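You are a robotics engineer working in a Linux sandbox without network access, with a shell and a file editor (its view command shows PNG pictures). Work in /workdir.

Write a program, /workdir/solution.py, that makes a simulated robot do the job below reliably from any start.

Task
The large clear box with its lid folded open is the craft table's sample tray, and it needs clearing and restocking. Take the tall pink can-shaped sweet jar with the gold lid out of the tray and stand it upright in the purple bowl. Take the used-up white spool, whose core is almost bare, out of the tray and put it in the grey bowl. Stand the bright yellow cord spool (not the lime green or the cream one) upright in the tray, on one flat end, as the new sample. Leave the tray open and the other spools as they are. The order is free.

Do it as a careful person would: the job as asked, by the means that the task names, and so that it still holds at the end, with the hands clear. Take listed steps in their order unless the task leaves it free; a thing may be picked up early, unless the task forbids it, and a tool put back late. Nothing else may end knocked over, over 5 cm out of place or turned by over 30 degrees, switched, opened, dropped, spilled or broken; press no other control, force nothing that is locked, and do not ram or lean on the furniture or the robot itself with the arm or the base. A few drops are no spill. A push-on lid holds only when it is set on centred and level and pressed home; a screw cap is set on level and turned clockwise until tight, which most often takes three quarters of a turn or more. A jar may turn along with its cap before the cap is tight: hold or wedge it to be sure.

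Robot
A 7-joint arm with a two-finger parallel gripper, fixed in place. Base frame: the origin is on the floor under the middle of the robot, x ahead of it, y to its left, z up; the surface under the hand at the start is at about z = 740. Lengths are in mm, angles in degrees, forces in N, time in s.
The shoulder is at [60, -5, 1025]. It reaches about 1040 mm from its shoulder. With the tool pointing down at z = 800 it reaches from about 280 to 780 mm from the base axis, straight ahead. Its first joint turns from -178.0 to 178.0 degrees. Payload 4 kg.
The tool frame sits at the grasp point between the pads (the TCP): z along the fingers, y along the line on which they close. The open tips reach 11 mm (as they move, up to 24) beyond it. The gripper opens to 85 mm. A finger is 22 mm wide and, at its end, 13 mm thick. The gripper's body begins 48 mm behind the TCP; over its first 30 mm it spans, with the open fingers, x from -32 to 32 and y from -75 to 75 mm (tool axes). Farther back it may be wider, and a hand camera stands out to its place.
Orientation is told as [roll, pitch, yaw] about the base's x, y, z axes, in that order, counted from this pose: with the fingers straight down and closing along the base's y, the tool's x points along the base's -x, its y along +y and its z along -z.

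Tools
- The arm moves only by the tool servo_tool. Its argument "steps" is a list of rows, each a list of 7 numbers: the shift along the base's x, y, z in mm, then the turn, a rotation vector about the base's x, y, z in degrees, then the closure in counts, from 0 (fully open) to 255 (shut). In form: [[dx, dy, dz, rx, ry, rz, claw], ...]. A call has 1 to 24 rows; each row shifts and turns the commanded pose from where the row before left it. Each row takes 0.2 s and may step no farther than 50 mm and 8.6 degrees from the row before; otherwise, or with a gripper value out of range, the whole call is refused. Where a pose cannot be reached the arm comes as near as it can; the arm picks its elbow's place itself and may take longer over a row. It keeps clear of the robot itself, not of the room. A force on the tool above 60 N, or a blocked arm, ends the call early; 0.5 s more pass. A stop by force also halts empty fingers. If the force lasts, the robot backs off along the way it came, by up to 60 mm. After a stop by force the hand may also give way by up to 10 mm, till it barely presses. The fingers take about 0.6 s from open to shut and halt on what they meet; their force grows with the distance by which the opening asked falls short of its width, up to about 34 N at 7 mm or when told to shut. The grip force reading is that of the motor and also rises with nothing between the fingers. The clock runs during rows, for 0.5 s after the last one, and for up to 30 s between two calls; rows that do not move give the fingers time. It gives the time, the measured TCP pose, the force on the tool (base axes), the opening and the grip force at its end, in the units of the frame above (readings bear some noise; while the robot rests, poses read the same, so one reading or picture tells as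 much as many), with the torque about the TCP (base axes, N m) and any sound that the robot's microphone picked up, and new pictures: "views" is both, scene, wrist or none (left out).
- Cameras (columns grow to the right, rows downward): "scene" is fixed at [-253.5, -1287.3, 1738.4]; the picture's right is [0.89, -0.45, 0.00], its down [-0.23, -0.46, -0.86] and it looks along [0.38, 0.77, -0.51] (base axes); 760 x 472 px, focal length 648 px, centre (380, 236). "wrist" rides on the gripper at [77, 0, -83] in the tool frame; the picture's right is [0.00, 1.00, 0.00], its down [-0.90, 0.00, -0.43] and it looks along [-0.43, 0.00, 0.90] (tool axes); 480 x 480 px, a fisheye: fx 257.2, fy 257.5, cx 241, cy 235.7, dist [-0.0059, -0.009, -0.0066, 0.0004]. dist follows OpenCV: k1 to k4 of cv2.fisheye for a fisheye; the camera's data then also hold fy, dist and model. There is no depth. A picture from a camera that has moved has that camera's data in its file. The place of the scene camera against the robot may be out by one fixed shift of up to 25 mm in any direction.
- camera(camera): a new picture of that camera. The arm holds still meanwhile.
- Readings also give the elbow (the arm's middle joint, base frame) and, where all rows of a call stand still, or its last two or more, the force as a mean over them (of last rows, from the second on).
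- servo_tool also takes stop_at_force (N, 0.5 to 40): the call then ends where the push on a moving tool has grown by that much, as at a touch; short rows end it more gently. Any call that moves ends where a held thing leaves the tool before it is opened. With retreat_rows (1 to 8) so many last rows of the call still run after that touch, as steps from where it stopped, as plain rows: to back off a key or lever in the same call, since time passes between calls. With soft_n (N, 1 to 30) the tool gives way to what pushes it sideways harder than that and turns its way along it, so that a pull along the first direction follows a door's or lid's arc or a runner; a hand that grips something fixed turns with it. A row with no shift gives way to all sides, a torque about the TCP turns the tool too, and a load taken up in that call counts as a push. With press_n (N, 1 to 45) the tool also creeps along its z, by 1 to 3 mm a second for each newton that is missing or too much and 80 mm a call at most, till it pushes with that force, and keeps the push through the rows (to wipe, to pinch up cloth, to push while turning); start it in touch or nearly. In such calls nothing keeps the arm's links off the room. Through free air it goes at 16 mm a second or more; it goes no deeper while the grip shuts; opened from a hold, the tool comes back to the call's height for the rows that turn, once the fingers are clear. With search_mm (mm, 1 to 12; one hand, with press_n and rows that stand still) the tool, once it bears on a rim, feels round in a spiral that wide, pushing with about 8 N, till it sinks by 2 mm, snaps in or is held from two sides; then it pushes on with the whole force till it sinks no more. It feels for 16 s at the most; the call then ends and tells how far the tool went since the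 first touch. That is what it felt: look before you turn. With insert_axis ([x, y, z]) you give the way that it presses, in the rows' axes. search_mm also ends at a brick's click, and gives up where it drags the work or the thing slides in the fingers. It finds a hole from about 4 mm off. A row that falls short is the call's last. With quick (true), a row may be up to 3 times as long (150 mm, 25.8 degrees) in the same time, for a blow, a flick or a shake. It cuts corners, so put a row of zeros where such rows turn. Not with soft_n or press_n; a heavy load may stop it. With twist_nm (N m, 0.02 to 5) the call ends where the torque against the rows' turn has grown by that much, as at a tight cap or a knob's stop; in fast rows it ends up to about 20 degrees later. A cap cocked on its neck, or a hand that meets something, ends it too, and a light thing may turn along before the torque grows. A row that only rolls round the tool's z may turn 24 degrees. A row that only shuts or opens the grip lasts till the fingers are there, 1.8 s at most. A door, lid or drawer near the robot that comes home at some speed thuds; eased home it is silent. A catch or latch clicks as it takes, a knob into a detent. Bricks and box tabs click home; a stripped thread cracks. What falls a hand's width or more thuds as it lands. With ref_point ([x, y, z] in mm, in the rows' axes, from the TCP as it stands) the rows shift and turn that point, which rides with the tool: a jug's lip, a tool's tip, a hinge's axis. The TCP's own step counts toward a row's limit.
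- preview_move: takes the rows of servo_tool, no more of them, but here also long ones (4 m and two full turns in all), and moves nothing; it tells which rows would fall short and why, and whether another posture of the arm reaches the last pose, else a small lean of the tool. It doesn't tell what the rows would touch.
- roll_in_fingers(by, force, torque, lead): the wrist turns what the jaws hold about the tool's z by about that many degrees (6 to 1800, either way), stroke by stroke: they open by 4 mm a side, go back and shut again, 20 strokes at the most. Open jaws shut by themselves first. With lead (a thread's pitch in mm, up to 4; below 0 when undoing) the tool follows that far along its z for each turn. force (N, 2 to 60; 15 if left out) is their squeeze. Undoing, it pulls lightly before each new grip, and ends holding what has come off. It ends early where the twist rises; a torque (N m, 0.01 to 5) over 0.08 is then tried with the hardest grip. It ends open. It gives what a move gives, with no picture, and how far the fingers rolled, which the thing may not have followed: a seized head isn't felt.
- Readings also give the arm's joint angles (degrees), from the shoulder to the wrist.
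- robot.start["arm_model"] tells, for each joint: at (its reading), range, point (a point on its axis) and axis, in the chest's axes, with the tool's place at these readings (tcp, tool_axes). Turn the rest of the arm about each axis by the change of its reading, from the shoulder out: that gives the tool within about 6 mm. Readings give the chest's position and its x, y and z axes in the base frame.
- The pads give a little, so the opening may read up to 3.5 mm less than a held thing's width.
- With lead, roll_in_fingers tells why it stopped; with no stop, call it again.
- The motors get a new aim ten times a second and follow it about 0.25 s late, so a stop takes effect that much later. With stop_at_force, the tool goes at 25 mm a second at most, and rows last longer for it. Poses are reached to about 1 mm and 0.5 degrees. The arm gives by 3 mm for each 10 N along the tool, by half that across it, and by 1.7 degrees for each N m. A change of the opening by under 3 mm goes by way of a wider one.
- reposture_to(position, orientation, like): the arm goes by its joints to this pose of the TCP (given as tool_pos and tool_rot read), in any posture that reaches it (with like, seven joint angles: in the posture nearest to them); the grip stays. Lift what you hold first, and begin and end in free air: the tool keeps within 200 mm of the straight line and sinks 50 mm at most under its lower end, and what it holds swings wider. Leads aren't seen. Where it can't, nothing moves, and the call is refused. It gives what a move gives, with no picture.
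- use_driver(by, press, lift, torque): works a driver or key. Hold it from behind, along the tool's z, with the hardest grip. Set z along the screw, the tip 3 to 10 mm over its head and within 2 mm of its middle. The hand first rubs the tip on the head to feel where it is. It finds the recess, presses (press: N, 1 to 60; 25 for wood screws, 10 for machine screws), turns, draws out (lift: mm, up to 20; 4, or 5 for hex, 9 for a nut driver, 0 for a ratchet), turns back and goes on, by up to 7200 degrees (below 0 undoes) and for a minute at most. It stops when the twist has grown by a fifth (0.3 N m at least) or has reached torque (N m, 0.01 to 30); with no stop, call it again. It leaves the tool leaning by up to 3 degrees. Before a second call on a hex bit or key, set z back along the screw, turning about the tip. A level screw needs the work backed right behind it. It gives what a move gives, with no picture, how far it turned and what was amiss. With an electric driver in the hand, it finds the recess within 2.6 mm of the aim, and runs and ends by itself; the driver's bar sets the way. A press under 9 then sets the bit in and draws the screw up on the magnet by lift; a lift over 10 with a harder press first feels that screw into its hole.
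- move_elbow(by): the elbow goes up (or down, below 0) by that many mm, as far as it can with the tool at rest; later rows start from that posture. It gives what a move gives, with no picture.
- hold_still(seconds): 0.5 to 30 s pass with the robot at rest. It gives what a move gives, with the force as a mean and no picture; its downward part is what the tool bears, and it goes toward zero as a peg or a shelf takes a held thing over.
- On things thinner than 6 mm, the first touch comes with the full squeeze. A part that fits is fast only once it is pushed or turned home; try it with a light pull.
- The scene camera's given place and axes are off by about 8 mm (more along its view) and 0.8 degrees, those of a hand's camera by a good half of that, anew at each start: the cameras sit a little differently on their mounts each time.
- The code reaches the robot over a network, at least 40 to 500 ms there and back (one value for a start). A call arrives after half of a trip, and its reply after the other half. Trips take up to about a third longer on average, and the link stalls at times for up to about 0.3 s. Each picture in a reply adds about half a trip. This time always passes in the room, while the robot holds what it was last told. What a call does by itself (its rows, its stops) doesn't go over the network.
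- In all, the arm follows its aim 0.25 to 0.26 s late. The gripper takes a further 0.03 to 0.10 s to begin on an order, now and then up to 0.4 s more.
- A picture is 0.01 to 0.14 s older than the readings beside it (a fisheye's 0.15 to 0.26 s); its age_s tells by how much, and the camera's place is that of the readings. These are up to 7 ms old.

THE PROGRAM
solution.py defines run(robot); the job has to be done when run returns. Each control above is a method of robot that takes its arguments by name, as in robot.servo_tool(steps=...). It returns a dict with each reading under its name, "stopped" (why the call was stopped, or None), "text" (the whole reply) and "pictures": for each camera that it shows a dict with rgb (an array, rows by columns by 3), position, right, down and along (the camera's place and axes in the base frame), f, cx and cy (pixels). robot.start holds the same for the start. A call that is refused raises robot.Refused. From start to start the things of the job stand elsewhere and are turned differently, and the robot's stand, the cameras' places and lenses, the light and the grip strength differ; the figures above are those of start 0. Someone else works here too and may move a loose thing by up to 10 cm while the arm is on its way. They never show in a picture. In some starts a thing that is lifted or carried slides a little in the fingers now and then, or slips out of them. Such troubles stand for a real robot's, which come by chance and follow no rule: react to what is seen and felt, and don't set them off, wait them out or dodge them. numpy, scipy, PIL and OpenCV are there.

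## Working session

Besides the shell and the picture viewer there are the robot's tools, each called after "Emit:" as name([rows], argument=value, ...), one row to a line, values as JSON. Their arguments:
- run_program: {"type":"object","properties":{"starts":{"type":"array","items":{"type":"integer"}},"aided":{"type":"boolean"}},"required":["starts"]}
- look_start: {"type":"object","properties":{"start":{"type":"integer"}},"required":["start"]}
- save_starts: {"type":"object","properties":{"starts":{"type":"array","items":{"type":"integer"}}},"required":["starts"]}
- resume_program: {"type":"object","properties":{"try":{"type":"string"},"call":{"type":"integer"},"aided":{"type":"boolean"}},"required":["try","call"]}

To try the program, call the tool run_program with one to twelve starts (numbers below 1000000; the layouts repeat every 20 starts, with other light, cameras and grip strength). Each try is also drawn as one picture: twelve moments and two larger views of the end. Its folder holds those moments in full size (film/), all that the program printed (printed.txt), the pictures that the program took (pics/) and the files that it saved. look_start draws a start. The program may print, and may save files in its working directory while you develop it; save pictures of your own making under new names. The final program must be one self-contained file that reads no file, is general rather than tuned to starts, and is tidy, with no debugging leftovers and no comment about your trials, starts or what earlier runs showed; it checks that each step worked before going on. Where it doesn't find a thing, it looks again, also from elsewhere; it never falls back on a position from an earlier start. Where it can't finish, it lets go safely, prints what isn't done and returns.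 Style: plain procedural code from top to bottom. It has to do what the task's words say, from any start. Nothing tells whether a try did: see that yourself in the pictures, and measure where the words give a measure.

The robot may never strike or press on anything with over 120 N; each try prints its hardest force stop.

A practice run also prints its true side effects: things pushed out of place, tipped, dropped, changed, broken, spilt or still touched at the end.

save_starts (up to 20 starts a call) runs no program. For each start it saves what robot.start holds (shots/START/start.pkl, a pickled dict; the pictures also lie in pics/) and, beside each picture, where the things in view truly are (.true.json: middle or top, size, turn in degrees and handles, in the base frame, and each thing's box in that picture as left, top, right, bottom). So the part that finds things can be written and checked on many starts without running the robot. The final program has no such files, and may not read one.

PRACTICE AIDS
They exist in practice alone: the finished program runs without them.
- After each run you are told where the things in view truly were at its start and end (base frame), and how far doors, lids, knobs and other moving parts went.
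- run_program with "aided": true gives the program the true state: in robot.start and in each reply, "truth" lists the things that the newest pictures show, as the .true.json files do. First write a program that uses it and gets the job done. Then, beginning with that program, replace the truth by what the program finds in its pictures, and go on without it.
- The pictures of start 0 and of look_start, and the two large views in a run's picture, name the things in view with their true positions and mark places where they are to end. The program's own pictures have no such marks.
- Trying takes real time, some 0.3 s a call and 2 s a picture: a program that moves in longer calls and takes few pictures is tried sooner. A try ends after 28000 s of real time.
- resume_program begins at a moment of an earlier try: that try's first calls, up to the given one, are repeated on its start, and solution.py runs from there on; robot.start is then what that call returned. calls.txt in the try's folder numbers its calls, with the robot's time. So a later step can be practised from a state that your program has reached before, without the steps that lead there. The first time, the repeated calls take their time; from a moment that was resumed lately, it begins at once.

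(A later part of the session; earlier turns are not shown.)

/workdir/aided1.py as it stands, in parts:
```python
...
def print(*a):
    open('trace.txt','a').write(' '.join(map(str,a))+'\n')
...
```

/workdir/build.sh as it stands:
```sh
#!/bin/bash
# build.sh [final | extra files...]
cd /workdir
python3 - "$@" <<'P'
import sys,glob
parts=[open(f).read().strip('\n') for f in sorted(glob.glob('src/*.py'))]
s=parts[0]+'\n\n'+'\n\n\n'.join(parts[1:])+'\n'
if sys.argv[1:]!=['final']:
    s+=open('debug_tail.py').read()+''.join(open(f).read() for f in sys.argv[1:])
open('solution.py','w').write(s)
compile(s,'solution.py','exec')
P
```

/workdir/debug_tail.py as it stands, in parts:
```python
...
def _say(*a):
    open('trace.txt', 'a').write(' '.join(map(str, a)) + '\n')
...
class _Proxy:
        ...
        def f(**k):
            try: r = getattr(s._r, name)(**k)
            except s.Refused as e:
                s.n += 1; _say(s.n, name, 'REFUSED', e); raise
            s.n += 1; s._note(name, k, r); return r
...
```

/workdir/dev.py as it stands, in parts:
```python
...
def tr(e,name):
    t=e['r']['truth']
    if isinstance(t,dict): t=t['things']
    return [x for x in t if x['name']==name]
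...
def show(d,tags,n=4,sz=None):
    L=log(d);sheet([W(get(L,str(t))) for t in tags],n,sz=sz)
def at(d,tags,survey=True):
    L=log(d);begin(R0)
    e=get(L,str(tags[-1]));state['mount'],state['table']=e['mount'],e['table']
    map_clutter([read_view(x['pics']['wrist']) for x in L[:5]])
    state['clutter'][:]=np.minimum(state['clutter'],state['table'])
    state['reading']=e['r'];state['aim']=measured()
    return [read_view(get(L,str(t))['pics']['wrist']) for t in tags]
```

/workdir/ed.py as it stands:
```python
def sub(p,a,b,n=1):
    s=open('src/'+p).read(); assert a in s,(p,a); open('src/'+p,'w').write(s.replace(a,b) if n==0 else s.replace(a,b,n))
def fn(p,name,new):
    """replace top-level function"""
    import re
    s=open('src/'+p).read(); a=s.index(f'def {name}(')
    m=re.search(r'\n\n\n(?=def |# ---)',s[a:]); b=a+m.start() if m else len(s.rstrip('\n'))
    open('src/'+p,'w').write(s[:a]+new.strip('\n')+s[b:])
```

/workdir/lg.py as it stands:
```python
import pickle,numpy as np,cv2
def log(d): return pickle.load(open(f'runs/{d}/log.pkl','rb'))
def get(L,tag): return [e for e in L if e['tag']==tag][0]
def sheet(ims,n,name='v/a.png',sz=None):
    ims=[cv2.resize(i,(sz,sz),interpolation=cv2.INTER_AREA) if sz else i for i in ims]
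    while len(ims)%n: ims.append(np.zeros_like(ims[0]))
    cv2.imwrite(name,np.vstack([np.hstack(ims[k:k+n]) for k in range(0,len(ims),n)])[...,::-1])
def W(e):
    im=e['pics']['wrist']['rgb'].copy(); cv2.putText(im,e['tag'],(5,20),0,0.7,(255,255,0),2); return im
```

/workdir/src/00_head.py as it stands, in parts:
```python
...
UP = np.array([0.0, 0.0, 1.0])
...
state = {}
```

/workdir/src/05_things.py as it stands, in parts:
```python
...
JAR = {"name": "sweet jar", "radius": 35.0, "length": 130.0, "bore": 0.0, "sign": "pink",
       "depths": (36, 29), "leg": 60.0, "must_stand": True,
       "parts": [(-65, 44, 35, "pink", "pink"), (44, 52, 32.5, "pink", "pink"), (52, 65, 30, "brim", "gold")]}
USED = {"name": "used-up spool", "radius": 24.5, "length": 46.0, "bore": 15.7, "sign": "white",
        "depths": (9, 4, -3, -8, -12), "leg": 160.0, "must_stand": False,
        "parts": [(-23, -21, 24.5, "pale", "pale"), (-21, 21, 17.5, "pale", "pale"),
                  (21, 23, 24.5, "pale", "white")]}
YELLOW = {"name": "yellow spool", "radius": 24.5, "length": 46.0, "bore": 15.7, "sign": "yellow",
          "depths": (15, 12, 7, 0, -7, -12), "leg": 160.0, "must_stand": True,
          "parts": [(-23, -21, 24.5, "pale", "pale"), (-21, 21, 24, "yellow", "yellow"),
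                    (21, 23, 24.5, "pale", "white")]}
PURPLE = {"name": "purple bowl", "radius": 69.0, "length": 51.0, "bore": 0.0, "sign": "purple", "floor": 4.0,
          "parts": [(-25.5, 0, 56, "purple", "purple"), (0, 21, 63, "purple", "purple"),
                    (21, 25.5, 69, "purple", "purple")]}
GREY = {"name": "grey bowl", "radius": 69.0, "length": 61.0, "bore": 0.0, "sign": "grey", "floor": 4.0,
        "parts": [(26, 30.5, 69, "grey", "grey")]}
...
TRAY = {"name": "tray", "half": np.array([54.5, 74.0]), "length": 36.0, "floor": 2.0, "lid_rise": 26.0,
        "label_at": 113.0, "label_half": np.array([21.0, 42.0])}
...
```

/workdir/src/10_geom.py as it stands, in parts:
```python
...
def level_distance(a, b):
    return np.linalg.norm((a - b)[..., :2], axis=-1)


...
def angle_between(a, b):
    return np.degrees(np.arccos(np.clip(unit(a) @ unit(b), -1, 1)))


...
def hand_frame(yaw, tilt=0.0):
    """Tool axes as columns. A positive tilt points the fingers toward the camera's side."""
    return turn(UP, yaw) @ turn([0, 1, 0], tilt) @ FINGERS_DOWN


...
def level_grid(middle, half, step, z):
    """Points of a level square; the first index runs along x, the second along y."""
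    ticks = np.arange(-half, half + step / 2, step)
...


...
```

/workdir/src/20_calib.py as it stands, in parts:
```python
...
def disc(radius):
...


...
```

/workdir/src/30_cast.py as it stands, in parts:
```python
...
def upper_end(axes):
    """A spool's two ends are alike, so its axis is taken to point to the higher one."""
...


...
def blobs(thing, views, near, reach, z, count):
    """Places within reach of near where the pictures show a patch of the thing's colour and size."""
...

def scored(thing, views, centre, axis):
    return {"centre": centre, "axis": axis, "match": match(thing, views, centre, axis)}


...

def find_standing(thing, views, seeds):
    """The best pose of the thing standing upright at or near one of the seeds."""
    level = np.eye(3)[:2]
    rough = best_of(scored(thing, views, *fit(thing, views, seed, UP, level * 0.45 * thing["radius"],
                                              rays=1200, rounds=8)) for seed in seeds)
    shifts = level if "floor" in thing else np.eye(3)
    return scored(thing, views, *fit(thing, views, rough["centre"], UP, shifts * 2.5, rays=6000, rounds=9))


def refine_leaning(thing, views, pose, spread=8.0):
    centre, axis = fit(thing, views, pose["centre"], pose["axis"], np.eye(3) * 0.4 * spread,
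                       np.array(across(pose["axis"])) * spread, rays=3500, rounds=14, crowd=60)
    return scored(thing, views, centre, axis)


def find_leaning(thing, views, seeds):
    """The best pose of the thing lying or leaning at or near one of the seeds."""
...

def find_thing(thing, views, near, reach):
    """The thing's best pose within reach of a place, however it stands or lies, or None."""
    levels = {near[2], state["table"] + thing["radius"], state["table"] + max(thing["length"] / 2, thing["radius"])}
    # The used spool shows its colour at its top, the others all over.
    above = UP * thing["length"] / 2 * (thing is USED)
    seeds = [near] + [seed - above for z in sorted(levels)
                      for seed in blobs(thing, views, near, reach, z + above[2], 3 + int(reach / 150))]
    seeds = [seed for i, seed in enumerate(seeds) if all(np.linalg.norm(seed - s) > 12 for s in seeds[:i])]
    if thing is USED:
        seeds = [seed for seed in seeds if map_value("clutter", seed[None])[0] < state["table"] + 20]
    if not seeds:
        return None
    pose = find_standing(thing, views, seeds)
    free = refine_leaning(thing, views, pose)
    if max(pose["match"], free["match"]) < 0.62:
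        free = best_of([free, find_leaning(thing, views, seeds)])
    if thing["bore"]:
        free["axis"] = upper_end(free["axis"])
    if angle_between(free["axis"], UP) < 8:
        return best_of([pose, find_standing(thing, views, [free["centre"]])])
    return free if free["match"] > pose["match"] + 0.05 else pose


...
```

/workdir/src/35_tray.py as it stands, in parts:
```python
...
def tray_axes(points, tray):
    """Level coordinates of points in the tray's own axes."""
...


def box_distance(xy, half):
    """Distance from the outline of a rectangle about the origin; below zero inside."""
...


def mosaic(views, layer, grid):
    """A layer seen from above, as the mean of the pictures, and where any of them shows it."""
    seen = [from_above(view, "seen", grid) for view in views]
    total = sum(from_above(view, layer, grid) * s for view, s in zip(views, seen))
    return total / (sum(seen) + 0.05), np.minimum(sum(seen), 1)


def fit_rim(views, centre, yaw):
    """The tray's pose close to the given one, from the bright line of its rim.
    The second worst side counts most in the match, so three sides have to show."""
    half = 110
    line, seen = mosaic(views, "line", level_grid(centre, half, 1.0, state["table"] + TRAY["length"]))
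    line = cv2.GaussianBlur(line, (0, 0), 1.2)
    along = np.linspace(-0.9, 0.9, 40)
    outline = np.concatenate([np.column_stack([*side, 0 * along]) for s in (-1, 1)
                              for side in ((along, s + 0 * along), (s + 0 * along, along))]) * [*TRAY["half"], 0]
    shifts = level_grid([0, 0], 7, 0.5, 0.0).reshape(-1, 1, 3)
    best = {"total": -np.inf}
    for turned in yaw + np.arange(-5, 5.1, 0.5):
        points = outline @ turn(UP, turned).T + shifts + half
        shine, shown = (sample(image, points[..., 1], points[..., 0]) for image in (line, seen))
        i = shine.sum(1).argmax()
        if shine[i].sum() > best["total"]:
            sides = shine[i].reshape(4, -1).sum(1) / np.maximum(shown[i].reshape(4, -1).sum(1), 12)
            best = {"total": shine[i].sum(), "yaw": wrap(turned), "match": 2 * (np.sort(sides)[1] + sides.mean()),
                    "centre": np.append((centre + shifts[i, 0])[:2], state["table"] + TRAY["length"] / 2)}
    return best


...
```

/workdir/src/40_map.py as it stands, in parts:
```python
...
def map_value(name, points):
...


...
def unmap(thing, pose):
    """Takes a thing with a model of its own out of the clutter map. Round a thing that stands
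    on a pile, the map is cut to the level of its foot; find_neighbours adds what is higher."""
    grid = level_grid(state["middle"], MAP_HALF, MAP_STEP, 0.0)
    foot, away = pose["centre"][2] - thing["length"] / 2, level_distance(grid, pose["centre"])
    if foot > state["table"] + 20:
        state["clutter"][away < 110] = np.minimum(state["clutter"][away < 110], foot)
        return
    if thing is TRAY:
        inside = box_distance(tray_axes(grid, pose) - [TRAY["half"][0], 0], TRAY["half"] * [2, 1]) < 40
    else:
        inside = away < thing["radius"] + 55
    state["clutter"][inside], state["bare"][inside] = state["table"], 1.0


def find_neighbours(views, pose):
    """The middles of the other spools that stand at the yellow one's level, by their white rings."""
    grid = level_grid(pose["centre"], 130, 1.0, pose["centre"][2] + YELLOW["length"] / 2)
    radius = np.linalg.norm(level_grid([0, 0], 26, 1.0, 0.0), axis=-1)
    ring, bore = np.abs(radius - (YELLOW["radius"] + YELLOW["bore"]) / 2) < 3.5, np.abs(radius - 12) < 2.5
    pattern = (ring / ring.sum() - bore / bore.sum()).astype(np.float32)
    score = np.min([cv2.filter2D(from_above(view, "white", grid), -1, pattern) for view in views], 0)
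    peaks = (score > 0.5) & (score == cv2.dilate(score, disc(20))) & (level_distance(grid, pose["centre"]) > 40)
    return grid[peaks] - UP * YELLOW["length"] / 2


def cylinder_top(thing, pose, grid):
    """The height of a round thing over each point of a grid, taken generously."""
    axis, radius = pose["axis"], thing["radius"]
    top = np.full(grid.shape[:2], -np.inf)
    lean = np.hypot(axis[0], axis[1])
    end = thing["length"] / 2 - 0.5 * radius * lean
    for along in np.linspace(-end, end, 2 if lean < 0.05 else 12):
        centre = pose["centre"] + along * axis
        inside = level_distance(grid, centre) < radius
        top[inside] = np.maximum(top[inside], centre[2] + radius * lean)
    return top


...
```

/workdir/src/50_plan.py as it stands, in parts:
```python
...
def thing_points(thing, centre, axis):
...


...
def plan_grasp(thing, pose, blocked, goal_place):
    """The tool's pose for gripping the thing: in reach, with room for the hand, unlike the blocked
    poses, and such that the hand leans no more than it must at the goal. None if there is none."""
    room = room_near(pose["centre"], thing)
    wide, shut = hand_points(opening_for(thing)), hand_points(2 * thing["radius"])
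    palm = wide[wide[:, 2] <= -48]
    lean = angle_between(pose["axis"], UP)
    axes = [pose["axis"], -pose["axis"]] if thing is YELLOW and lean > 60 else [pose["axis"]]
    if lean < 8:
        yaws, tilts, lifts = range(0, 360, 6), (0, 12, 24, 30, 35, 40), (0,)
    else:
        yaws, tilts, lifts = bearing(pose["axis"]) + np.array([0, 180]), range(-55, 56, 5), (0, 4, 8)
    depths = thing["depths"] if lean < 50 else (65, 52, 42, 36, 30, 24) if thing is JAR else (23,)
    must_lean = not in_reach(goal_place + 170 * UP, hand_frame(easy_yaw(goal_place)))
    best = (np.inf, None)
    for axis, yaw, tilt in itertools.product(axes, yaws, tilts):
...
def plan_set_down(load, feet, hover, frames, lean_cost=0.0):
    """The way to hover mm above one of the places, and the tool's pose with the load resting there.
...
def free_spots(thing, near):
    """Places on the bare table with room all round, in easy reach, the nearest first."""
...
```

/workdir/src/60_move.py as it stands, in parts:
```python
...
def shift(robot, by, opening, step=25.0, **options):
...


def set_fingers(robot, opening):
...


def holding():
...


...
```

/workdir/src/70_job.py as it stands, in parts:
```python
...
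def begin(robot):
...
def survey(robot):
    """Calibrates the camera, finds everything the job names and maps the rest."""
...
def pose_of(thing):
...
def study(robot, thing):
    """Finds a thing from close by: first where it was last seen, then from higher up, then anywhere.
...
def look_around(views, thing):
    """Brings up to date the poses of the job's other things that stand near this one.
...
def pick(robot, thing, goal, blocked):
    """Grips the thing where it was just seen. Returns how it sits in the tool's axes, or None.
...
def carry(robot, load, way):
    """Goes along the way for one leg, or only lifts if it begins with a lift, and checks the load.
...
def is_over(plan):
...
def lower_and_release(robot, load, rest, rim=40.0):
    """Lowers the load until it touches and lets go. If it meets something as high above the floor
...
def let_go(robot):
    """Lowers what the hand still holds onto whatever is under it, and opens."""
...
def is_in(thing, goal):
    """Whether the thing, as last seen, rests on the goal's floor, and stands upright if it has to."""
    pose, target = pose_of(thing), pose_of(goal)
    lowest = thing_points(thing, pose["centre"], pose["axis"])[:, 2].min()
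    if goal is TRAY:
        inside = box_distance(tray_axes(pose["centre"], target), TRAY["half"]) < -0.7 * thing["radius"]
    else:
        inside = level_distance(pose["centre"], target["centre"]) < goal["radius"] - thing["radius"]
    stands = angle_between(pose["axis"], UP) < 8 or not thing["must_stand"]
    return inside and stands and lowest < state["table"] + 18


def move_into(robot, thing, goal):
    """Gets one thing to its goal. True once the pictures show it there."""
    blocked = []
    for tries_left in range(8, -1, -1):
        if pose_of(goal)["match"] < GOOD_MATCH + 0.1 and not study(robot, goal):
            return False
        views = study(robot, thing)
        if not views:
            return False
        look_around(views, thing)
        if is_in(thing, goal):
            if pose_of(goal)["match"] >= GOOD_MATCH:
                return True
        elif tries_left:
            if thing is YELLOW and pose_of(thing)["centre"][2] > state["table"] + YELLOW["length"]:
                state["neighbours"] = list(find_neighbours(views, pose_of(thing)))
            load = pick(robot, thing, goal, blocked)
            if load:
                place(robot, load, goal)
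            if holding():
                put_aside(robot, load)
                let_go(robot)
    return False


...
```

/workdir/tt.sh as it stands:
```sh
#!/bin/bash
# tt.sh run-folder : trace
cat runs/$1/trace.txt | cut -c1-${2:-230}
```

View /workdir/v/a.png

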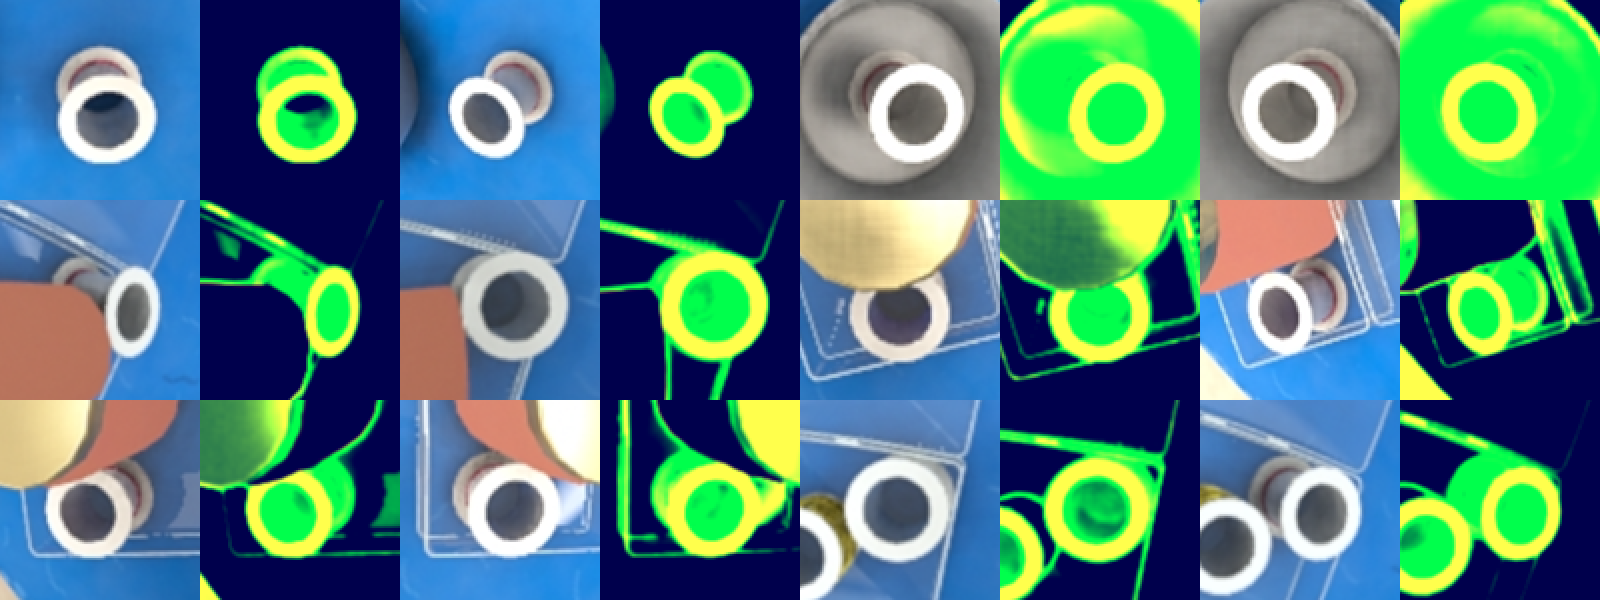

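```bash
cd /workdir && python3 - <<'E'
from ed import *
sub('30_cast.py','''def scored(thing''','''def rings(views, near, reach, least):
    """Middles of the spools that stand at a place's level and within reach of it,
    by the white rings of their upper ends, the clearest first."""
    step, half = 1.5, UP * USED["length"] / 2
    grid = level_grid(near, reach + USED["radius"], step, (near + half)[2])
    out = np.linalg.norm(level_grid([0, 0], 27, step, 0.0), axis=-1)
    ring, bore = np.abs(out - (USED["radius"] + USED["bore"]) / 2) < 3.5, np.abs(out - 12) < 2.5
    score = cv2.filter2D(mosaic(views, "white", grid)[0], -1, (ring / ring.sum() - bore / bore.sum()).astype(np.float32))
    peaks = (score > least) & (score == cv2.dilate(score, disc(13))) & (level_distance(grid, near) <= reach)
    return grid[peaks][np.argsort(-score[peaks])] - half


def scored(thing''')
s=open('src/35_tray.py').read()
i=s.index('def mosaic'); j=s.index('def fit_rim')
m=s[i:j]; open('src/35_tray.py','w').write(s[:i]+s[j:])
open('src/10_geom.py','a').write('\n\n'+m.rstrip('\n')+'\n')
E
cat > t9.py <<'E'
from t1 import *
for d,tags,c in (('008_start10',[38,39],[327,-234,763.]),('008_start10',[50,51],[442,-163,767.]),('007_start2',[28,29],[349,6,770.]),('007_start10',[131,132],[320,385,765.]),('007_start10',[26,27],[308,392,765.]),('007_start2',[73,74],[347,11,765.]),('008_start2',[6,7],[320,17,765.])):
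    c=np.array(c);V=at(d,tags)
    print(d,tags,c,[(l,len(rings(V,c,170,l))) for l in (.2,.3,.4,.5,.6,.7)],rings(V,c,170,.3)[:3].round().tolist())
for d in ('007_start1','007_start4','007_start5','006_start0'):
    L=log(d)
    for a,b in zip(L[5:],L[6:]):
        if a['r']['tool_pos'][0]>600 and b['r']['tool_pos'][0]>600 and abs(a['r']['tool_pos'][1]-b['r']['tool_pos'][1])>150:
            V=at(d,[int(a['tag']),int(b['tag'])]);c=np.array(tr(b,'cord spool')[0]['centre'],float)
            p=find_standing(YELLOW,V,[c]);print(d,find_neighbours(V,p).round().tolist())
            for l in (.5,.6,.7): print('   ',l,rings(V,p['centre'],130,l).round().tolist())
            break
E
python3 t9.py
```

```text
008_start10 [38, 39] [ 327. -234.  763.] [(0.2, 5), (0.3, 2), (0.4, 1), (0.5, 1), (0.6, 1), (0.7, 1)] [[326.0, -234.0, 763.0], [180.0, -226.0, 763.0]]
008_start10 [50, 51] [ 442. -163.  767.] [(0.2, 6), (0.3, 2), (0.4, 1), (0.5, 1), (0.6, 1), (0.7, 1)] [[441.0, -164.0, 767.0], [472.0, -140.0, 767.0]]
007_start2 [28, 29] [349.   6. 770.] [(0.2, 7), (0.3, 1), (0.4, 1), (0.5, 1), (0.6, 1), (0.7, 0)] [[351.0, -1.0, 770.0]]
007_start10 [131, 132] [320. 385. 765.] [(0.2, 9), (0.3, 2), (0.4, 1), (0.5, 1), (0.6, 1), (0.7, 1)] [[319.0, 384.0, 765.0], [418.0, 393.0, 765.0]]
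007_start10 [26, 27] [308. 392. 765.] [(0.2, 12), (0.3, 3), (0.4, 1), (0.5, 1), (0.6, 1), (0.7, 1)] [[308.0, 391.0, 765.0], [474.0, 364.0, 765.0], [228.0, 253.0, 765.0]]
007_start2 [73, 74] [347.  11. 765.] [(0.2, 10), (0.3, 4), (0.4, 2), (0.5, 2), (0.6, 2), (0.7, 2)] [[314.0, 56.0, 765.0], [346.0, 8.0, 765.0], [352.0, 48.0, 765.0]]
008_start2 [6, 7] [320.  17. 765.] [(0.2, 8), (0.3, 2), (0.4, 1), (0.5, 0), (0.6, 0), (0.7, 0)] [[319.0, 18.0, 765.0], [186.0, -65.0, 765.0]]
007_start1 [[931.0, 73.0, 810.0], [934.0, 138.0, 810.0], [980.0, 164.0, 810.0]]
    0.5 [[881.0, 115.0, 810.0], [932.0, 73.0, 810.0], [933.0, 137.0, 810.0], [980.0, 164.0, 810.0]]
    0.6 [[881.0, 115.0, 810.0], [932.0, 73.0, 810.0], [933.0, 137.0, 810.0], [980.0, 164.0, 810.0]]
    0.7 [[881.0, 115.0, 810.0], [932.0, 73.0, 810.0], [933.0, 137.0, 810.0], [980.0, 164.0, 810.0]]
007_start4 [[932.0, 123.0, 810.0], [934.0, 188.0, 810.0], [981.0, 215.0, 810.0]]
    0.5 [[881.0, 165.0, 810.0], [932.0, 123.0, 810.0], [935.0, 188.0, 810.0], [980.0, 215.0, 810.0]]
    0.6 [[881.0, 165.0, 810.0], [932.0, 123.0, 810.0], [935.0, 188.0, 810.0], [980.0, 215.0, 810.0]]
    0.7 [[881.0, 165.0, 810.0], [932.0, 123.0, 810.0], [935.0, 188.0, 810.0], [980.0, 215.0, 810.0]]
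007_start5 [[931.0, 122.0, 811.0], [934.0, 186.0, 811.0], [980.0, 213.0, 811.0]]
    0.5 [[881.0, 164.0, 811.0], [930.0, 122.0, 811.0], [980.0, 214.0, 811.0], [933.0, 187.0, 811.0]]
    0.6 [[881.0, 164.0, 811.0], [930.0, 122.0, 811.0], [980.0, 214.0, 811.0], [933.0, 187.0, 811.0]]
    0.7 [[881.0, 164.0, 811.0], [930.0, 122.0, 811.0], [980.0, 214.0, 811.0], [933.0, 187.0, 811.0]]
```

```bash
cd /workdir && python3 - <<'E'
from ed import *
fn('30_cast.py','find_thing','''def find_thing(thing, views, near, reach):
    """The thing's best pose within reach of a place, however it stands or lies, or None."""
    table, count = state["table"], 3 + int(reach / 150)
    levels = sorted({table + thing["length"] / 2 + 2, table + thing["radius"], near[2]})
    patches = distinct(thing, [seed for z in levels for seed in blobs(thing, views, near, reach, z, count)])
    seeds = patches
    if thing is USED:
        seeds = distinct(thing, rings(views, np.append(near[:2], table + thing["length"] / 2 + 2), reach, 0.3))[:count]
    poses = []
    if seeds:
        poses.append(find_standing(thing, views, seeds))
        poses.append(refine_leaning(thing, views, poses[0]))
    if patches and all(pose["match"] < 0.62 for pose in poses):
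        poses.append(find_leaning(thing, views, patches))
    poses = [find_standing(thing, views, [pose["centre"]]) if 0 < lean_of(pose) < 8 else pose
             for pose in poses if thing is not USED or lowest(thing, pose) < table + 14]
    return max(poses, key=lambda pose: pose["match"] - 0.05 * (lean_of(pose) > 0), default=None)
''')
sub('30_cast.py','''def find_thing(''','''def distinct(thing, seeds):
    """The seeds without repeats. White things are many, so the used spool is not looked for
    where the map shows something else, nor on the tray's label."""
    seeds = [seed for i, seed in enumerate(seeds) if all(np.linalg.norm(seed - s) > 12 for s in seeds[:i])]
    if thing is USED:
        tray = state["poses"].get("tray")
        seeds = [seed for seed in seeds if map_value("clutter", seed[None])[0] < state["table"] + 20 and not (
            tray and box_distance(tray_axes(seed, tray) - [TRAY["label_at"], 0], TRAY["label_half"]) < 20)]
    return seeds


def find_thing(''')
sub('30_cast.py','''    return scored(thing, views, centre, axis)


def find_leaning''','''    return scored(thing, views, centre, upper_end(axis) if thing["bore"] else axis)


def find_leaning''')
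sub('30_cast.py','''def find_standing(''','''def lean_of(pose):
    return np.degrees(np.arccos(min(pose["axis"][2], 1)))


def lowest(thing, pose):
    return thing_points(thing, pose["centre"], pose["axis"])[:, 2].min()


def find_standing(''')
s=open('src/40_map.py').read()
i=s.index('def find_neighbours'); j=s.index('def cylinder_top')
open('src/40_map.py','w').write((s[:i]+s[j:]).replace('find_neighbours adds what is higher','its neighbours are added one by one'))
sub('70_job.py','''                state["neighbours"] = list(find_neighbours(views, pose_of(thing)))
''','''                centre = pose_of(thing)["centre"]
                state["neighbours"] = [c for c in rings(views, centre, 130, 0.6) if level_distance(c, centre) > 40]
''')
sub('70_job.py','''    lowest = thing_points(thing, pose["centre"], pose["axis"])[:, 2].min()
''','')
sub('70_job.py','''    stands = angle_between(pose["axis"], UP) < 8 or not thing["must_stand"]
    return inside and stands and lowest < state["table"] + 18''','''    return inside and (lean_of(pose) < 8 or not thing["must_stand"]) and lowest(thing, pose) < state["table"] + 18''')
sub('50_plan.py','''    lean = angle_between(pose["axis"], UP)
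''','''    lean = lean_of(pose)
''')
E
cat > h_lie.py <<'E'

def _lay(robot, thing, goal, spot, tilt, drop=0):
    for _ in range(3):
        views = study(robot, thing)
        look_around(views, thing)
        if thing is YELLOW and pose_of(thing)["centre"][2] > state["table"] + 46:
            centre = pose_of(thing)["centre"]
            state["neighbours"] = [c for c in rings(views, centre, 130, 0.6) if level_distance(c, centre) > 40]
        load = pick(robot, thing, goal, [])
        if load: break
    _say('LAY', thing['name'])
    if spot is None: spot = free_spots(thing, state["middle"] + [0, -60, 0])[0]
    lean = np.degrees(np.arctan2(load['axis'][0], -load['axis'][2]))
    level = min((hand_frame(0, t) for t in range(-60, 61, 2)), key=lambda f: abs(angle_between(f @ load['axis'], UP) - tilt) + .02 * angle_between(f[:, 2], -UP) + .001 * f[0, 2])
    for _ in range(12):
        plan = holding() and plan_set_down(load, [spot + drop * UP], 40, [level])
        if not plan: _say('no plan'); break
        if is_over(plan):
            if drop: shift(robot, -38 * UP, 0); set_fingers(robot, 85)
            else: lower_and_release(robot, load, plan["rest"][0])
            break
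        carry(robot, load, plan['way'])
    let_go(robot)
    robot.hold_still(seconds=2)
    _say('LAID')
E
cat > h1.py <<'E'

def _TEST(robot):
    begin(robot); survey(robot)
    move_into(robot, JAR, PURPLE)
    _lay(robot, USED, GREY, None, 60)
    move_into(robot, USED, GREY)
    _lay(robot, YELLOW, TRAY, None, 68)
    move_into(robot, YELLOW, TRAY)
    _lay(robot, JAR, PURPLE, None, 38)
    move_into(robot, JAR, PURPLE)
    shift(robot, UP * 100, state["opening"])
E
./build.sh h_lie.py h1.py && echo ok
```

```text
ok
```

Emit:
run_program(starts=[0], aided=true)

```text
start 0: the program ran to its end; ended at 690 s after 166 calls; force stops 0; side effects: spool yellow tipped; picture: runs/009_start0/film.png
truly, at the start (base frame, mm): sealed fruit drop jar middle [320.0, 93.0, 807.0], turned -90.0 degrees; kit bowl middle [387.0, 242.0, 765.0], turned -16.0 degrees; used-up cord spool middle [320.0, 17.0, 765.0], turned -90.0 degrees; slop bowl middle [400.0, -343.0, 770.0], turned 71.0 degrees; cord spool middle [882.0, 165.0, 808.0], turned -90.0 degrees; card box middle [320.0, 60.0, 758.0], turned -90.0 degrees; second jig outer clip lever middle [595.0, -10.0, 829.0], turned to -2.0 degrees (shut -2.0, open 24.0); workshop card middle [600.0, -260.0, 740.0], turned -85.0 degrees; letter clip middle [612.0, -5.0, 839.0], turned 15.0 degrees; workshop card middle [585.0, -400.0, 740.0], turned -97.0 degrees; rubber stamp middle [730.0, -270.0, 775.0], turned -84.0 degrees; card box lid middle [431.0, 60.0, 783.0], turned to 170.0 degrees (shut 0.0, open 170.0); pencil middle [690.0, -410.0, 744.0], turned -82.0 degrees; bracelet jig middle [696.0, 19.0, 784.0], turned 15.0 degrees; second jig sliding post middle [727.0, 27.0, 784.0], slid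 to 0.0 (shut 0.0, open 140.0); spare clip lever middle [591.0, -527.0, 752.0], turned to -35.0 degrees (shut -35.0, open 24.0)
truly, at the end (base frame, mm): sealed fruit drop jar middle [388.0, 242.0, 809.0], turned -120.0 degrees; kit bowl middle [387.0, 242.0, 765.0], turned -15.0 degrees; used-up cord spool middle [521.0, -122.0, 765.0], turned -1.0 degrees; slop bowl middle [400.0, -343.0, 770.0], turned 71.0 degrees; cord spool middle [385.0, -168.0, 765.0], turned -101.0 degrees; card box middle [320.0, 60.0, 758.0], turned -90.0 degrees; card box lid middle [432.0, 60.0, 783.0], turned to 170.0 degrees (shut 0.0, open 170.0); first jig outer clip lever middle [641.0, 440.0, 829.0], turned to -2.0 degrees (shut -2.0, open 24.0); letter clip middle [655.0, 430.0, 839.0], turned -34.0 degrees; orange braided sample middle [533.0, 511.0, 742.0]
truly, parts that move: second jig outer clip lever turns from -2 (shut) to 24 (open) degrees: -2 at the start, -2 to -2 on the way, -2 at the end; card box lid turns from 0 (shut) to 170 (open) degrees: 170 at the start, 170 to 170 on the way, 170 at the end; second jig sliding post slides from 0 (shut) to 140 (open) mm: 0 at the start, 0 to 0 on the way, 0 at the end; spare clip lever turns from -35 (shut) to 24 (open) degrees: -35 at the start, -35 to -35 on the way, -35 at the end; second jig inner clip lever turns from -2 (shut) to 24 (open) degrees: -2 at the start, -2 to -2 on the way, -2 at the end; second jig wing nut turns from 0 (shut) to 180 (open) degrees: 0 at the start, 0 to 0 on the way, 0 at the end; first jig outer clip lever turns from -2 (shut) to 24 (open) degrees: -2 at the start, -2 to -2 on the way, -2 at the end; first jig sliding post slides from 0 (shut) to 140 (open) mm: 0 at the start, 0 to 0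 on the way, 0 at the end
```

```bash
cd /workdir && ./tt.sh 009_start0 170 | grep -v '^#[0-9]* ' | sed -n '/LAY/,$p' | cut -c1-150 | head -230
```

```text
LAY used-up spool
  free_spots used-up -> ([520,-110,743],[450,-120,743],[400,-170,743],[690,-120,743])  
  plan_set_down  -> {([520,-140,794],rpy[0, 60, -90])}  
#24P  320,18,864 0,0,-90 g49    |used-up 320,17,826 t0
#25P  430,-69,868 0,32,-90 g48    |used-up 430,-50,837 t32
#26P  520,-140,834 0,60,-90 g48    |used-up 520,-109,815 t60
LAID
#31P  460,-189,938 0,6,166 g86   
#32P  502,-14,938 0,6,166 g86   
  find used-up -> None  
#33P  516,45,1074 0,6,166 g86   
#34P  447,-247,1074 0,6,166 g86   
  find used-up -> None  
#36P  490,-191,1043 0,0,100 g86   
#37P  480,0,1082 0,8,-180 g86   
#38P  570,60,1023 0,36,-180 g86   
#39P  489,280,1042 0,0,-95 g86   
  find used-up -> None  [13s]
#41P  491,-190,1042 0,0,100 g86   
#42P  480,1,1082 0,8,-180 g86   
#43P  570,60,1022 0,36,180 g86   
#44P  490,280,1042 0,0,-95 g86   
  find used-up -> None  [15s]
  move_into used-up grey -> False  [36s]
#45P  702,220,936 0,36,-168 g86   
#46P  736,44,936 0,36,-168 g86   
  find yellow -> {[881,165,810] UP 0.86}  
  plan_grasp yellow -> {([881,165,821],rpy[0, 30, 180]) UP}  
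#47P  880,165,874 0,30,-180 g65   
  has_moved yellow -> 0.30  
#48P  880,165,819 0,30,-180 g65   
  has_moved yellow -> 0.44  
  pick yellow tray -> {[-4,0,8] [0.5,0.0,-0.87]}  
LAY yellow spool
  free_spots yellow -> ([390,-170,743],[690,-120,743],[410,-100,743],[620,-120,743])  
  plan_set_down  -> {([398,-171,778],rpy[0, -38, 170])}  
#50P  880,165,882 0,30,-180 g49    |cord 881,165,871 t0
#51P  765,85,945 0,14,178 g49    |cord 764,85,935 t16
#52P  634,-6,920 0,-5,175 g49    |cord 629,-6,911 t36
#53P  506,-96,865 0,-22,172 g48    |cord 498,-95,858 t54
#54P  396,-172,815 0,-38,170 g48    |cord 387,-171,810 t69
LAID
#59P  417,-83,937 0,0,152 g85   
#60P  334,-243,938 0,0,152 g85   
  find yellow -> {[384,-168,767] [-0.98,0.18,0.02] 0.73}  
  find grey -> {[400,-343,773] UP 0.97}  
  find used-up -> {[520,-121,768] [0.01,1.0,0.06] 0.93}  
  is_in yellow tray -> False  
  plan_grasp yellow -> {([384,-168,775],rpy[0, -45, 170]) [0.98,-0.18,-0.02]}  
#61P  384,-168,836 0,-45,169 g65   
  has_moved yellow -> 0.55  
#62P  384,-168,774 0,-45,169 g65   
  has_moved yellow -> inf  
  pick yellow tray -> None  
#65P  413,-81,937 0,0,152 g85   
#66P  330,-241,938 0,0,152 g85   
  find yellow -> {[385,-168,767] [-0.98,0.18,0.01] 0.72}  
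  find grey -> {[400,-343,773] UP 0.96}  
  find used-up -> {[521,-121,768] [0.0,1.0,0.05] 0.93}  
  is_in yellow tray -> False  
  plan_grasp yellow -> {([385,-168,775],rpy[0, -45, 169]) [0.98,-0.18,-0.01]}  
#67P  385,-169,836 0,-45,169 g65   
  has_moved yellow -> 0.17  
#68P  385,-168,773 0,-45,169 g65   
  has_moved yellow -> inf  
  pick yellow tray -> None  
#71P  414,-81,936 0,0,152 g85   
#72P  330,-241,937 0,0,153 g85   
  find yellow -> {[385,-168,768] [-0.98,0.17,0.02] 0.71}  
  find grey -> {[400,-342,773] UP 0.96}  
  find used-up -> {[520,-121,768] [0.0,1.0,0.06] 0.93}  
  is_in yellow tray -> False  
  plan_grasp yellow -> {([385,-168,776],rpy[0, -45, 170]) [0.98,-0.17,-0.02]}  
#73P  386,-169,837 0,-45,170 g65   
  has_moved yellow -> 0.67  
#74P  386,-170,774 0,-45,170 g65   
  has_moved yellow -> inf  
  pick yellow tray -> None  
#77P  414,-82,936 0,0,152 g85   
#78P  331,-242,937 0,0,152 g85   
  find yellow -> {[385,-168,766] [-0.99,0.15,0.04] 0.76}  
  find grey -> {[400,-342,773] UP 0.96}  
  find used-up -> {[520,-121,768] [-0.01,1.0,0.06] 0.93}  
  is_in yellow tray -> False  
  plan_grasp yellow -> {([385,-168,774],rpy[0, -45, 171]) [0.99,-0.15,-0.04]}  
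#79P  385,-169,834 0,-45,171 g65   
  has_moved yellow -> 1.36  
#80P  383,-168,773 0,-45,171 g65   
  has_moved yellow -> inf  
  pick yellow tray -> None  
#83P  412,-82,936 0,0,152 g85   
#84P  328,-241,936 0,0,152 g85   
  find yellow -> {[384,-167,765] [-0.98,0.17,0.05] 0.78}  
  find grey -> {[400,-343,773] UP 0.97}  
  find used-up -> {[520,-121,768] [0.01,1.0,0.06] 0.93}  
  is_in yellow tray -> False  
  plan_grasp yellow -> {([384,-167,773],rpy[0, -45, 170]) [0.98,-0.17,-0.05]}  
#85P  385,-167,834 0,-45,170 g65   
  has_moved yellow -> 2.12  
#86P  382,-168,772 0,-45,170 g65   
  has_moved yellow -> inf  
  pick yellow tray -> None  
#89P  411,-81,937 0,0,153 g85   
#90P  328,-241,937 0,0,153 g85   
  find yellow -> {[385,-168,767] [-0.98,0.18,0.01] 0.72}  
  find grey -> {[400,-342,773] UP 0.97}  
  find used-up -> {[520,-121,768] [-0.0,1.0,0.05] 0.93}  
  is_in yellow tray -> False  
  plan_grasp yellow -> {([385,-168,775],rpy[0, -45, 170]) [0.98,-0.18,-0.01]}  
#91P  385,-167,835 0,-45,169 g65   
  has_moved yellow -> 0.29  
#92P  386,-168,775 0,-45,169 g65   
  has_moved yellow -> inf  
  pick yellow tray -> None  
#95P  414,-82,937 0,0,152 g85   
#96P  331,-241,937 0,0,152 g85   
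  find yellow -> {[385,-168,767] [-0.98,0.17,0.02] 0.75}  
  find grey -> {[400,-342,773] UP 0.97}  
  find used-up -> {[521,-121,768] [0.01,1.0,0.06] 0.93}  
  is_in yellow tray -> False  
  plan_grasp yellow -> {([385,-168,775],rpy[0, -45, 170]) [0.98,-0.17,-0.02]}  
#97P  385,-169,835 0,-45,170 g65   
  has_moved yellow -> 0.74  
#98P  387,-169,773 0,-45,170 g65   
  has_moved yellow -> inf  
  pick yellow tray -> None  
#101P  414,-82,937 0,0,152 g85   
#102P  331,-243,936 0,0,152 g85   
  find yellow -> {[385,-168,767] [-0.98,0.18,0.01] 0.72}  
  find grey -> {[400,-343,773] UP 0.97}  
  find used-up -> {[520,-121,768] [-0.01,1.0,0.07] 0.93}  
  is_in yellow tray -> False  
  plan_grasp yellow -> {([385,-168,775],rpy[0, -45, 170]) [0.98,-0.18,-0.01]}  
#103P  386,-169,835 0,-45,169 g65   
  has_moved yellow -> 0.46  
#104P  386,-169,774 0,-45,169 g65   
  has_moved yellow -> inf  
  pick yellow tray -> None  
#107P  415,-83,936 0,0,153 g85   
#108P  332,-243,937 0,0,153 g85   
  find yellow -> {[375,-162,770] [-0.71,0.46,0.52] 0.72}  
  find grey -> {[400,-342,773] UP 0.95}  
  find used-up -> {[521,-121,768] [0.01,1.0,0.05] 0.93}  
  is_in yellow tray -> False  
  move_into yellow tray -> False  [67s]
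#109P  427,160,936 0,0,-144 g85   
#110P  320,304,936 0,0,-143 g85   
  find sweet -> {[385,242,811] UP 0.81}  
  find tray -> {0.00 1.39 [322,60,761]}  
  find purple -> {[387,242,768] UP 0.95}  
  plan_grasp sweet -> {([385,242,840],rpy[0, 0, -144]) UP}  
#111P  385,242,907 0,0,-144 g85   
  has_moved sweet -> 0.29  
#112P  386,242,838 0,0,-144 g85   
  has_moved sweet -> 0.44  
  pick sweet purple -> {[0,0,28] [-0.01,0.0,-1.0]}  
LAY sweet jar
  free_spots sweet -> ([690,-120,743],[300,-60,743],[290,120,743],[290,10,743])  
  plan_set_down  -> {([675,-129,837],rpy[0, 38, -150])}  
#114P  386,241,899 0,0,-144 g69    |jar 386,241,869 t0
  check_load  -> None {[0,0,28] [-0.01,0.0,-1.0]} 
#115P  415,203,914 0,4,-145 g69    |jar 417,204,884 t4
#116P  445,166,922 0,8,-145 g69    |jar 448,169,892 t8
#117P  473,129,927 0,11,-146 g69    |jar 478,132,897 t12
#118P  502,92,933 0,15,-147 g69    |jar 509,96,904 t15
#119P  531,55,960 0,19,-147 g69    |jar 539,60,931 t19
#120P  558,21,982 0,22,-148 g69    |jar 567,28,954 t23
#121P  584,-11,986 0,26,-148 g69    |jar 595,-4,959 t26
#122P  616,-56,978 0,30,-149 g69    |jar 629,-49,949 t27
  check_load  -> None {[-3,0,29] [0.08,-0.0,-1.0]} 
  plan_set_down  -> {([676,-128,841],rpy[0, 38, -150])}  
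#123P  647,-92,928 0,34,-150 g69    |jar 661,-84,900 t31
#124P  676,-130,879 0,38,-150 g69    |jar 691,-121,852 t34
LAID
#128P  562,-189,937 0,24,169 g85   
#129P  596,-11,937 0,24,169 g85   
  find sweet -> {[660,-142,777] [0.86,0.51,-0.07] 0.81}  
  find used-up -> None  
  is_in sweet purple -> False  
  plan_grasp sweet -> {([660,-142,781],rpy[0, -20, -149]) [0.86,0.51,-0.07]}  
#130P  660,-142,851 0,-20,-150 g85   
  has_moved sweet -> inf  
  pick sweet purple -> None  
#131P  582,-30,937 0,21,167 g85   
#132P  541,-205,937 0,21,167 g85   
  find sweet -> {[657,-144,783] [0.83,0.51,-0.22] 0.70}  
  find used-up -> {[520,-122,769] [0.03,1.0,0.01] 0.94}  
  is_in sweet purple -> False  
  plan_grasp sweet -> {([657,-144,783],rpy[0, -25, -149]) [0.83,0.51,-0.22]}  
135 reposture_to REFUSED it found no way there; nothing moved
  pick sweet purple -> None  
#136P  539,-207,937 0,21,166 g85   
#137P  581,-32,938 0,21,166 g85   
  find sweet -> {[670,-140,776] [0.76,0.39,-0.52] 0.69}  
  find used-up -> {[520,-122,768] [0.04,1.0,0.04] 0.93}  
  is_in sweet purple -> False  
  plan_grasp sweet -> {([670,-140,776],rpy[0, -20, -153]) [0.76,0.39,-0.52]}  
140 reposture_to REFUSED it found no way there; nothing moved
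  pick sweet purple -> None  
#141P  588,-28,937 0,22,167 g85   
#142P  547,-204,937 0,22,167 g85   
  find sweet -> {[662,-140,785] [0.8,0.48,-0.37] 0.72}  
  find used-up -> None  
  is_in sweet purple -> False  
  plan_grasp sweet -> {([662,-140,785],rpy[0, -20, -149]) [0.8,0.48,-0.37]}  
#143P  662,-140,876 0,-20,-149 g85   
  has_moved sweet -> 5.74  
#144P  666,-136,783 0,-20,-149 g85   
  has_moved sweet -> inf  
  pick sweet purple -> None  
#146P  586,-26,937 0,22,168 g85   
#147P  546,-201,937 0,22,167 g85   
  find sweet -> {[653,-147,773] [-0.85,-0.52,0.05] 0.88}  [5s]
  find used-up -> None  [4s]
  is_in sweet purple -> False  
  plan_grasp sweet -> {([623,-165,779],rpy[0, 40, -149]) [-0.85,-0.52,0.05]}  
#148P  623,-165,848 0,40,-149 g85   
  has_moved sweet -> 1.39  
#149P  621,-166,777 0,40,-149 g85   
  has_moved sweet -> 0.29  
  pick sweet purple -> {[24,0,26] [-0.73,0.0,-0.68]}  
  plan_set_down  -> {([390,243,847],rpy[0, -47, -169])}  
#151P  622,-167,891 0,40,-149 g69    |jar 654,-147,888 t90
  check_load  -> None {[24,0,26] [-0.73,0.0,-0.68]} 
#152P  599,-123,922 0,31,-151 g69    |jar 630,-105,911 t78
  plan_set_down  -> {([390,243,847],rpy[0, -47, -171])}  
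#153P  576,-82,949 0,22,-153 g69    |jar 606,-66,933 t69
  plan_set_down  -> {([390,243,847],rpy[0, -47, -173])}  
#154P  552,-41,971 0,14,-156 g69    |jar 579,-28,950 t60
  plan_set_down  -> {([390,243,847],rpy[0, -47, -166])}  
```

```bash
cd /workdir && python3 -c "
from dev import *
show('009_start0',[31,32,59,60,61,62,128,129,130,144,146,147],4,sz=(400,400))"
```

```text
Traceback (most recent call last):
  File "<string>", line 3, in <module>
    show('009_start0',[31,32,59,60,61,62,128,129,130,144,146,147],4,sz=(400,400))
    ~~~~^^^^^^^^^^^^^^^^^^^^^^^^^^^^^^^^^^^^^^^^^^^^^^^^^^^^^^^^^^^^^^^^^^^^^^^^^
  File "/workdir/dev.py", line 21, in show
    L=log(d);sheet([W(get(L,str(t))) for t in tags],n,sz=sz)
             ~~~~~^^^^^^^^^^^^^^^^^^^^^^^^^^^^^^^^^^^^^^^^^^
  File "/workdir/lg.py", line 5, in sheet
    ims=[cv2.resize(i,(sz,sz),interpolation=cv2.INTER_AREA) if sz else i for i in ims]
         ~~~~~~~~~~^^^^^^^^^^^^^^^^^^^^^^^^^^^^^^^^^^^^^^^^
cv2.error: OpenCV(4.12.0) :-1: error: (-5:Bad argument) in function 'resize'
> Overload resolution failed:
>  - Can't parse 'dsize'. Sequence item with index 0 has a wrong type
>  - Can't parse 'dsize'. Sequence item with index 0 has a wrong type
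```

View /workdir/v/a.png

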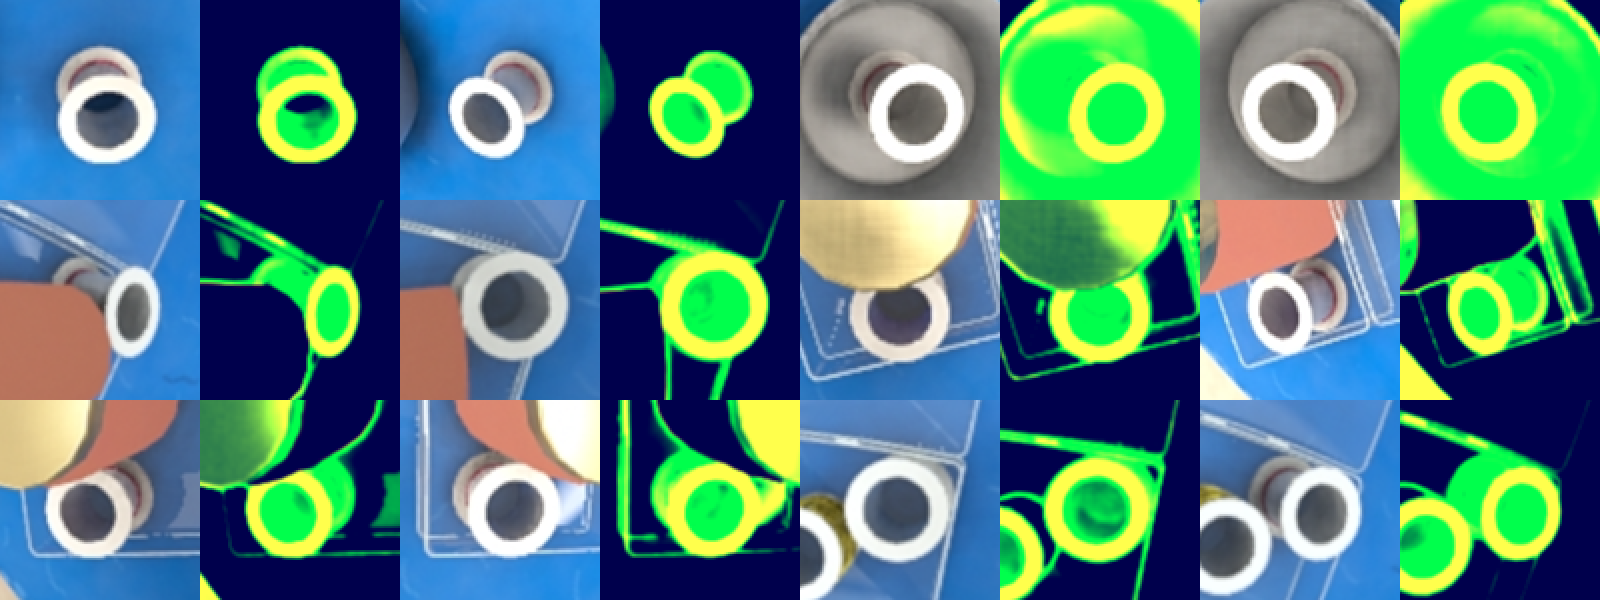

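```bash
cd /workdir && python3 -c "
from dev import *
show('009_start0',[31,32,59,60,61,62,128,129,130,144,146,147],4,sz=400)"
```

```text
(no output)
```

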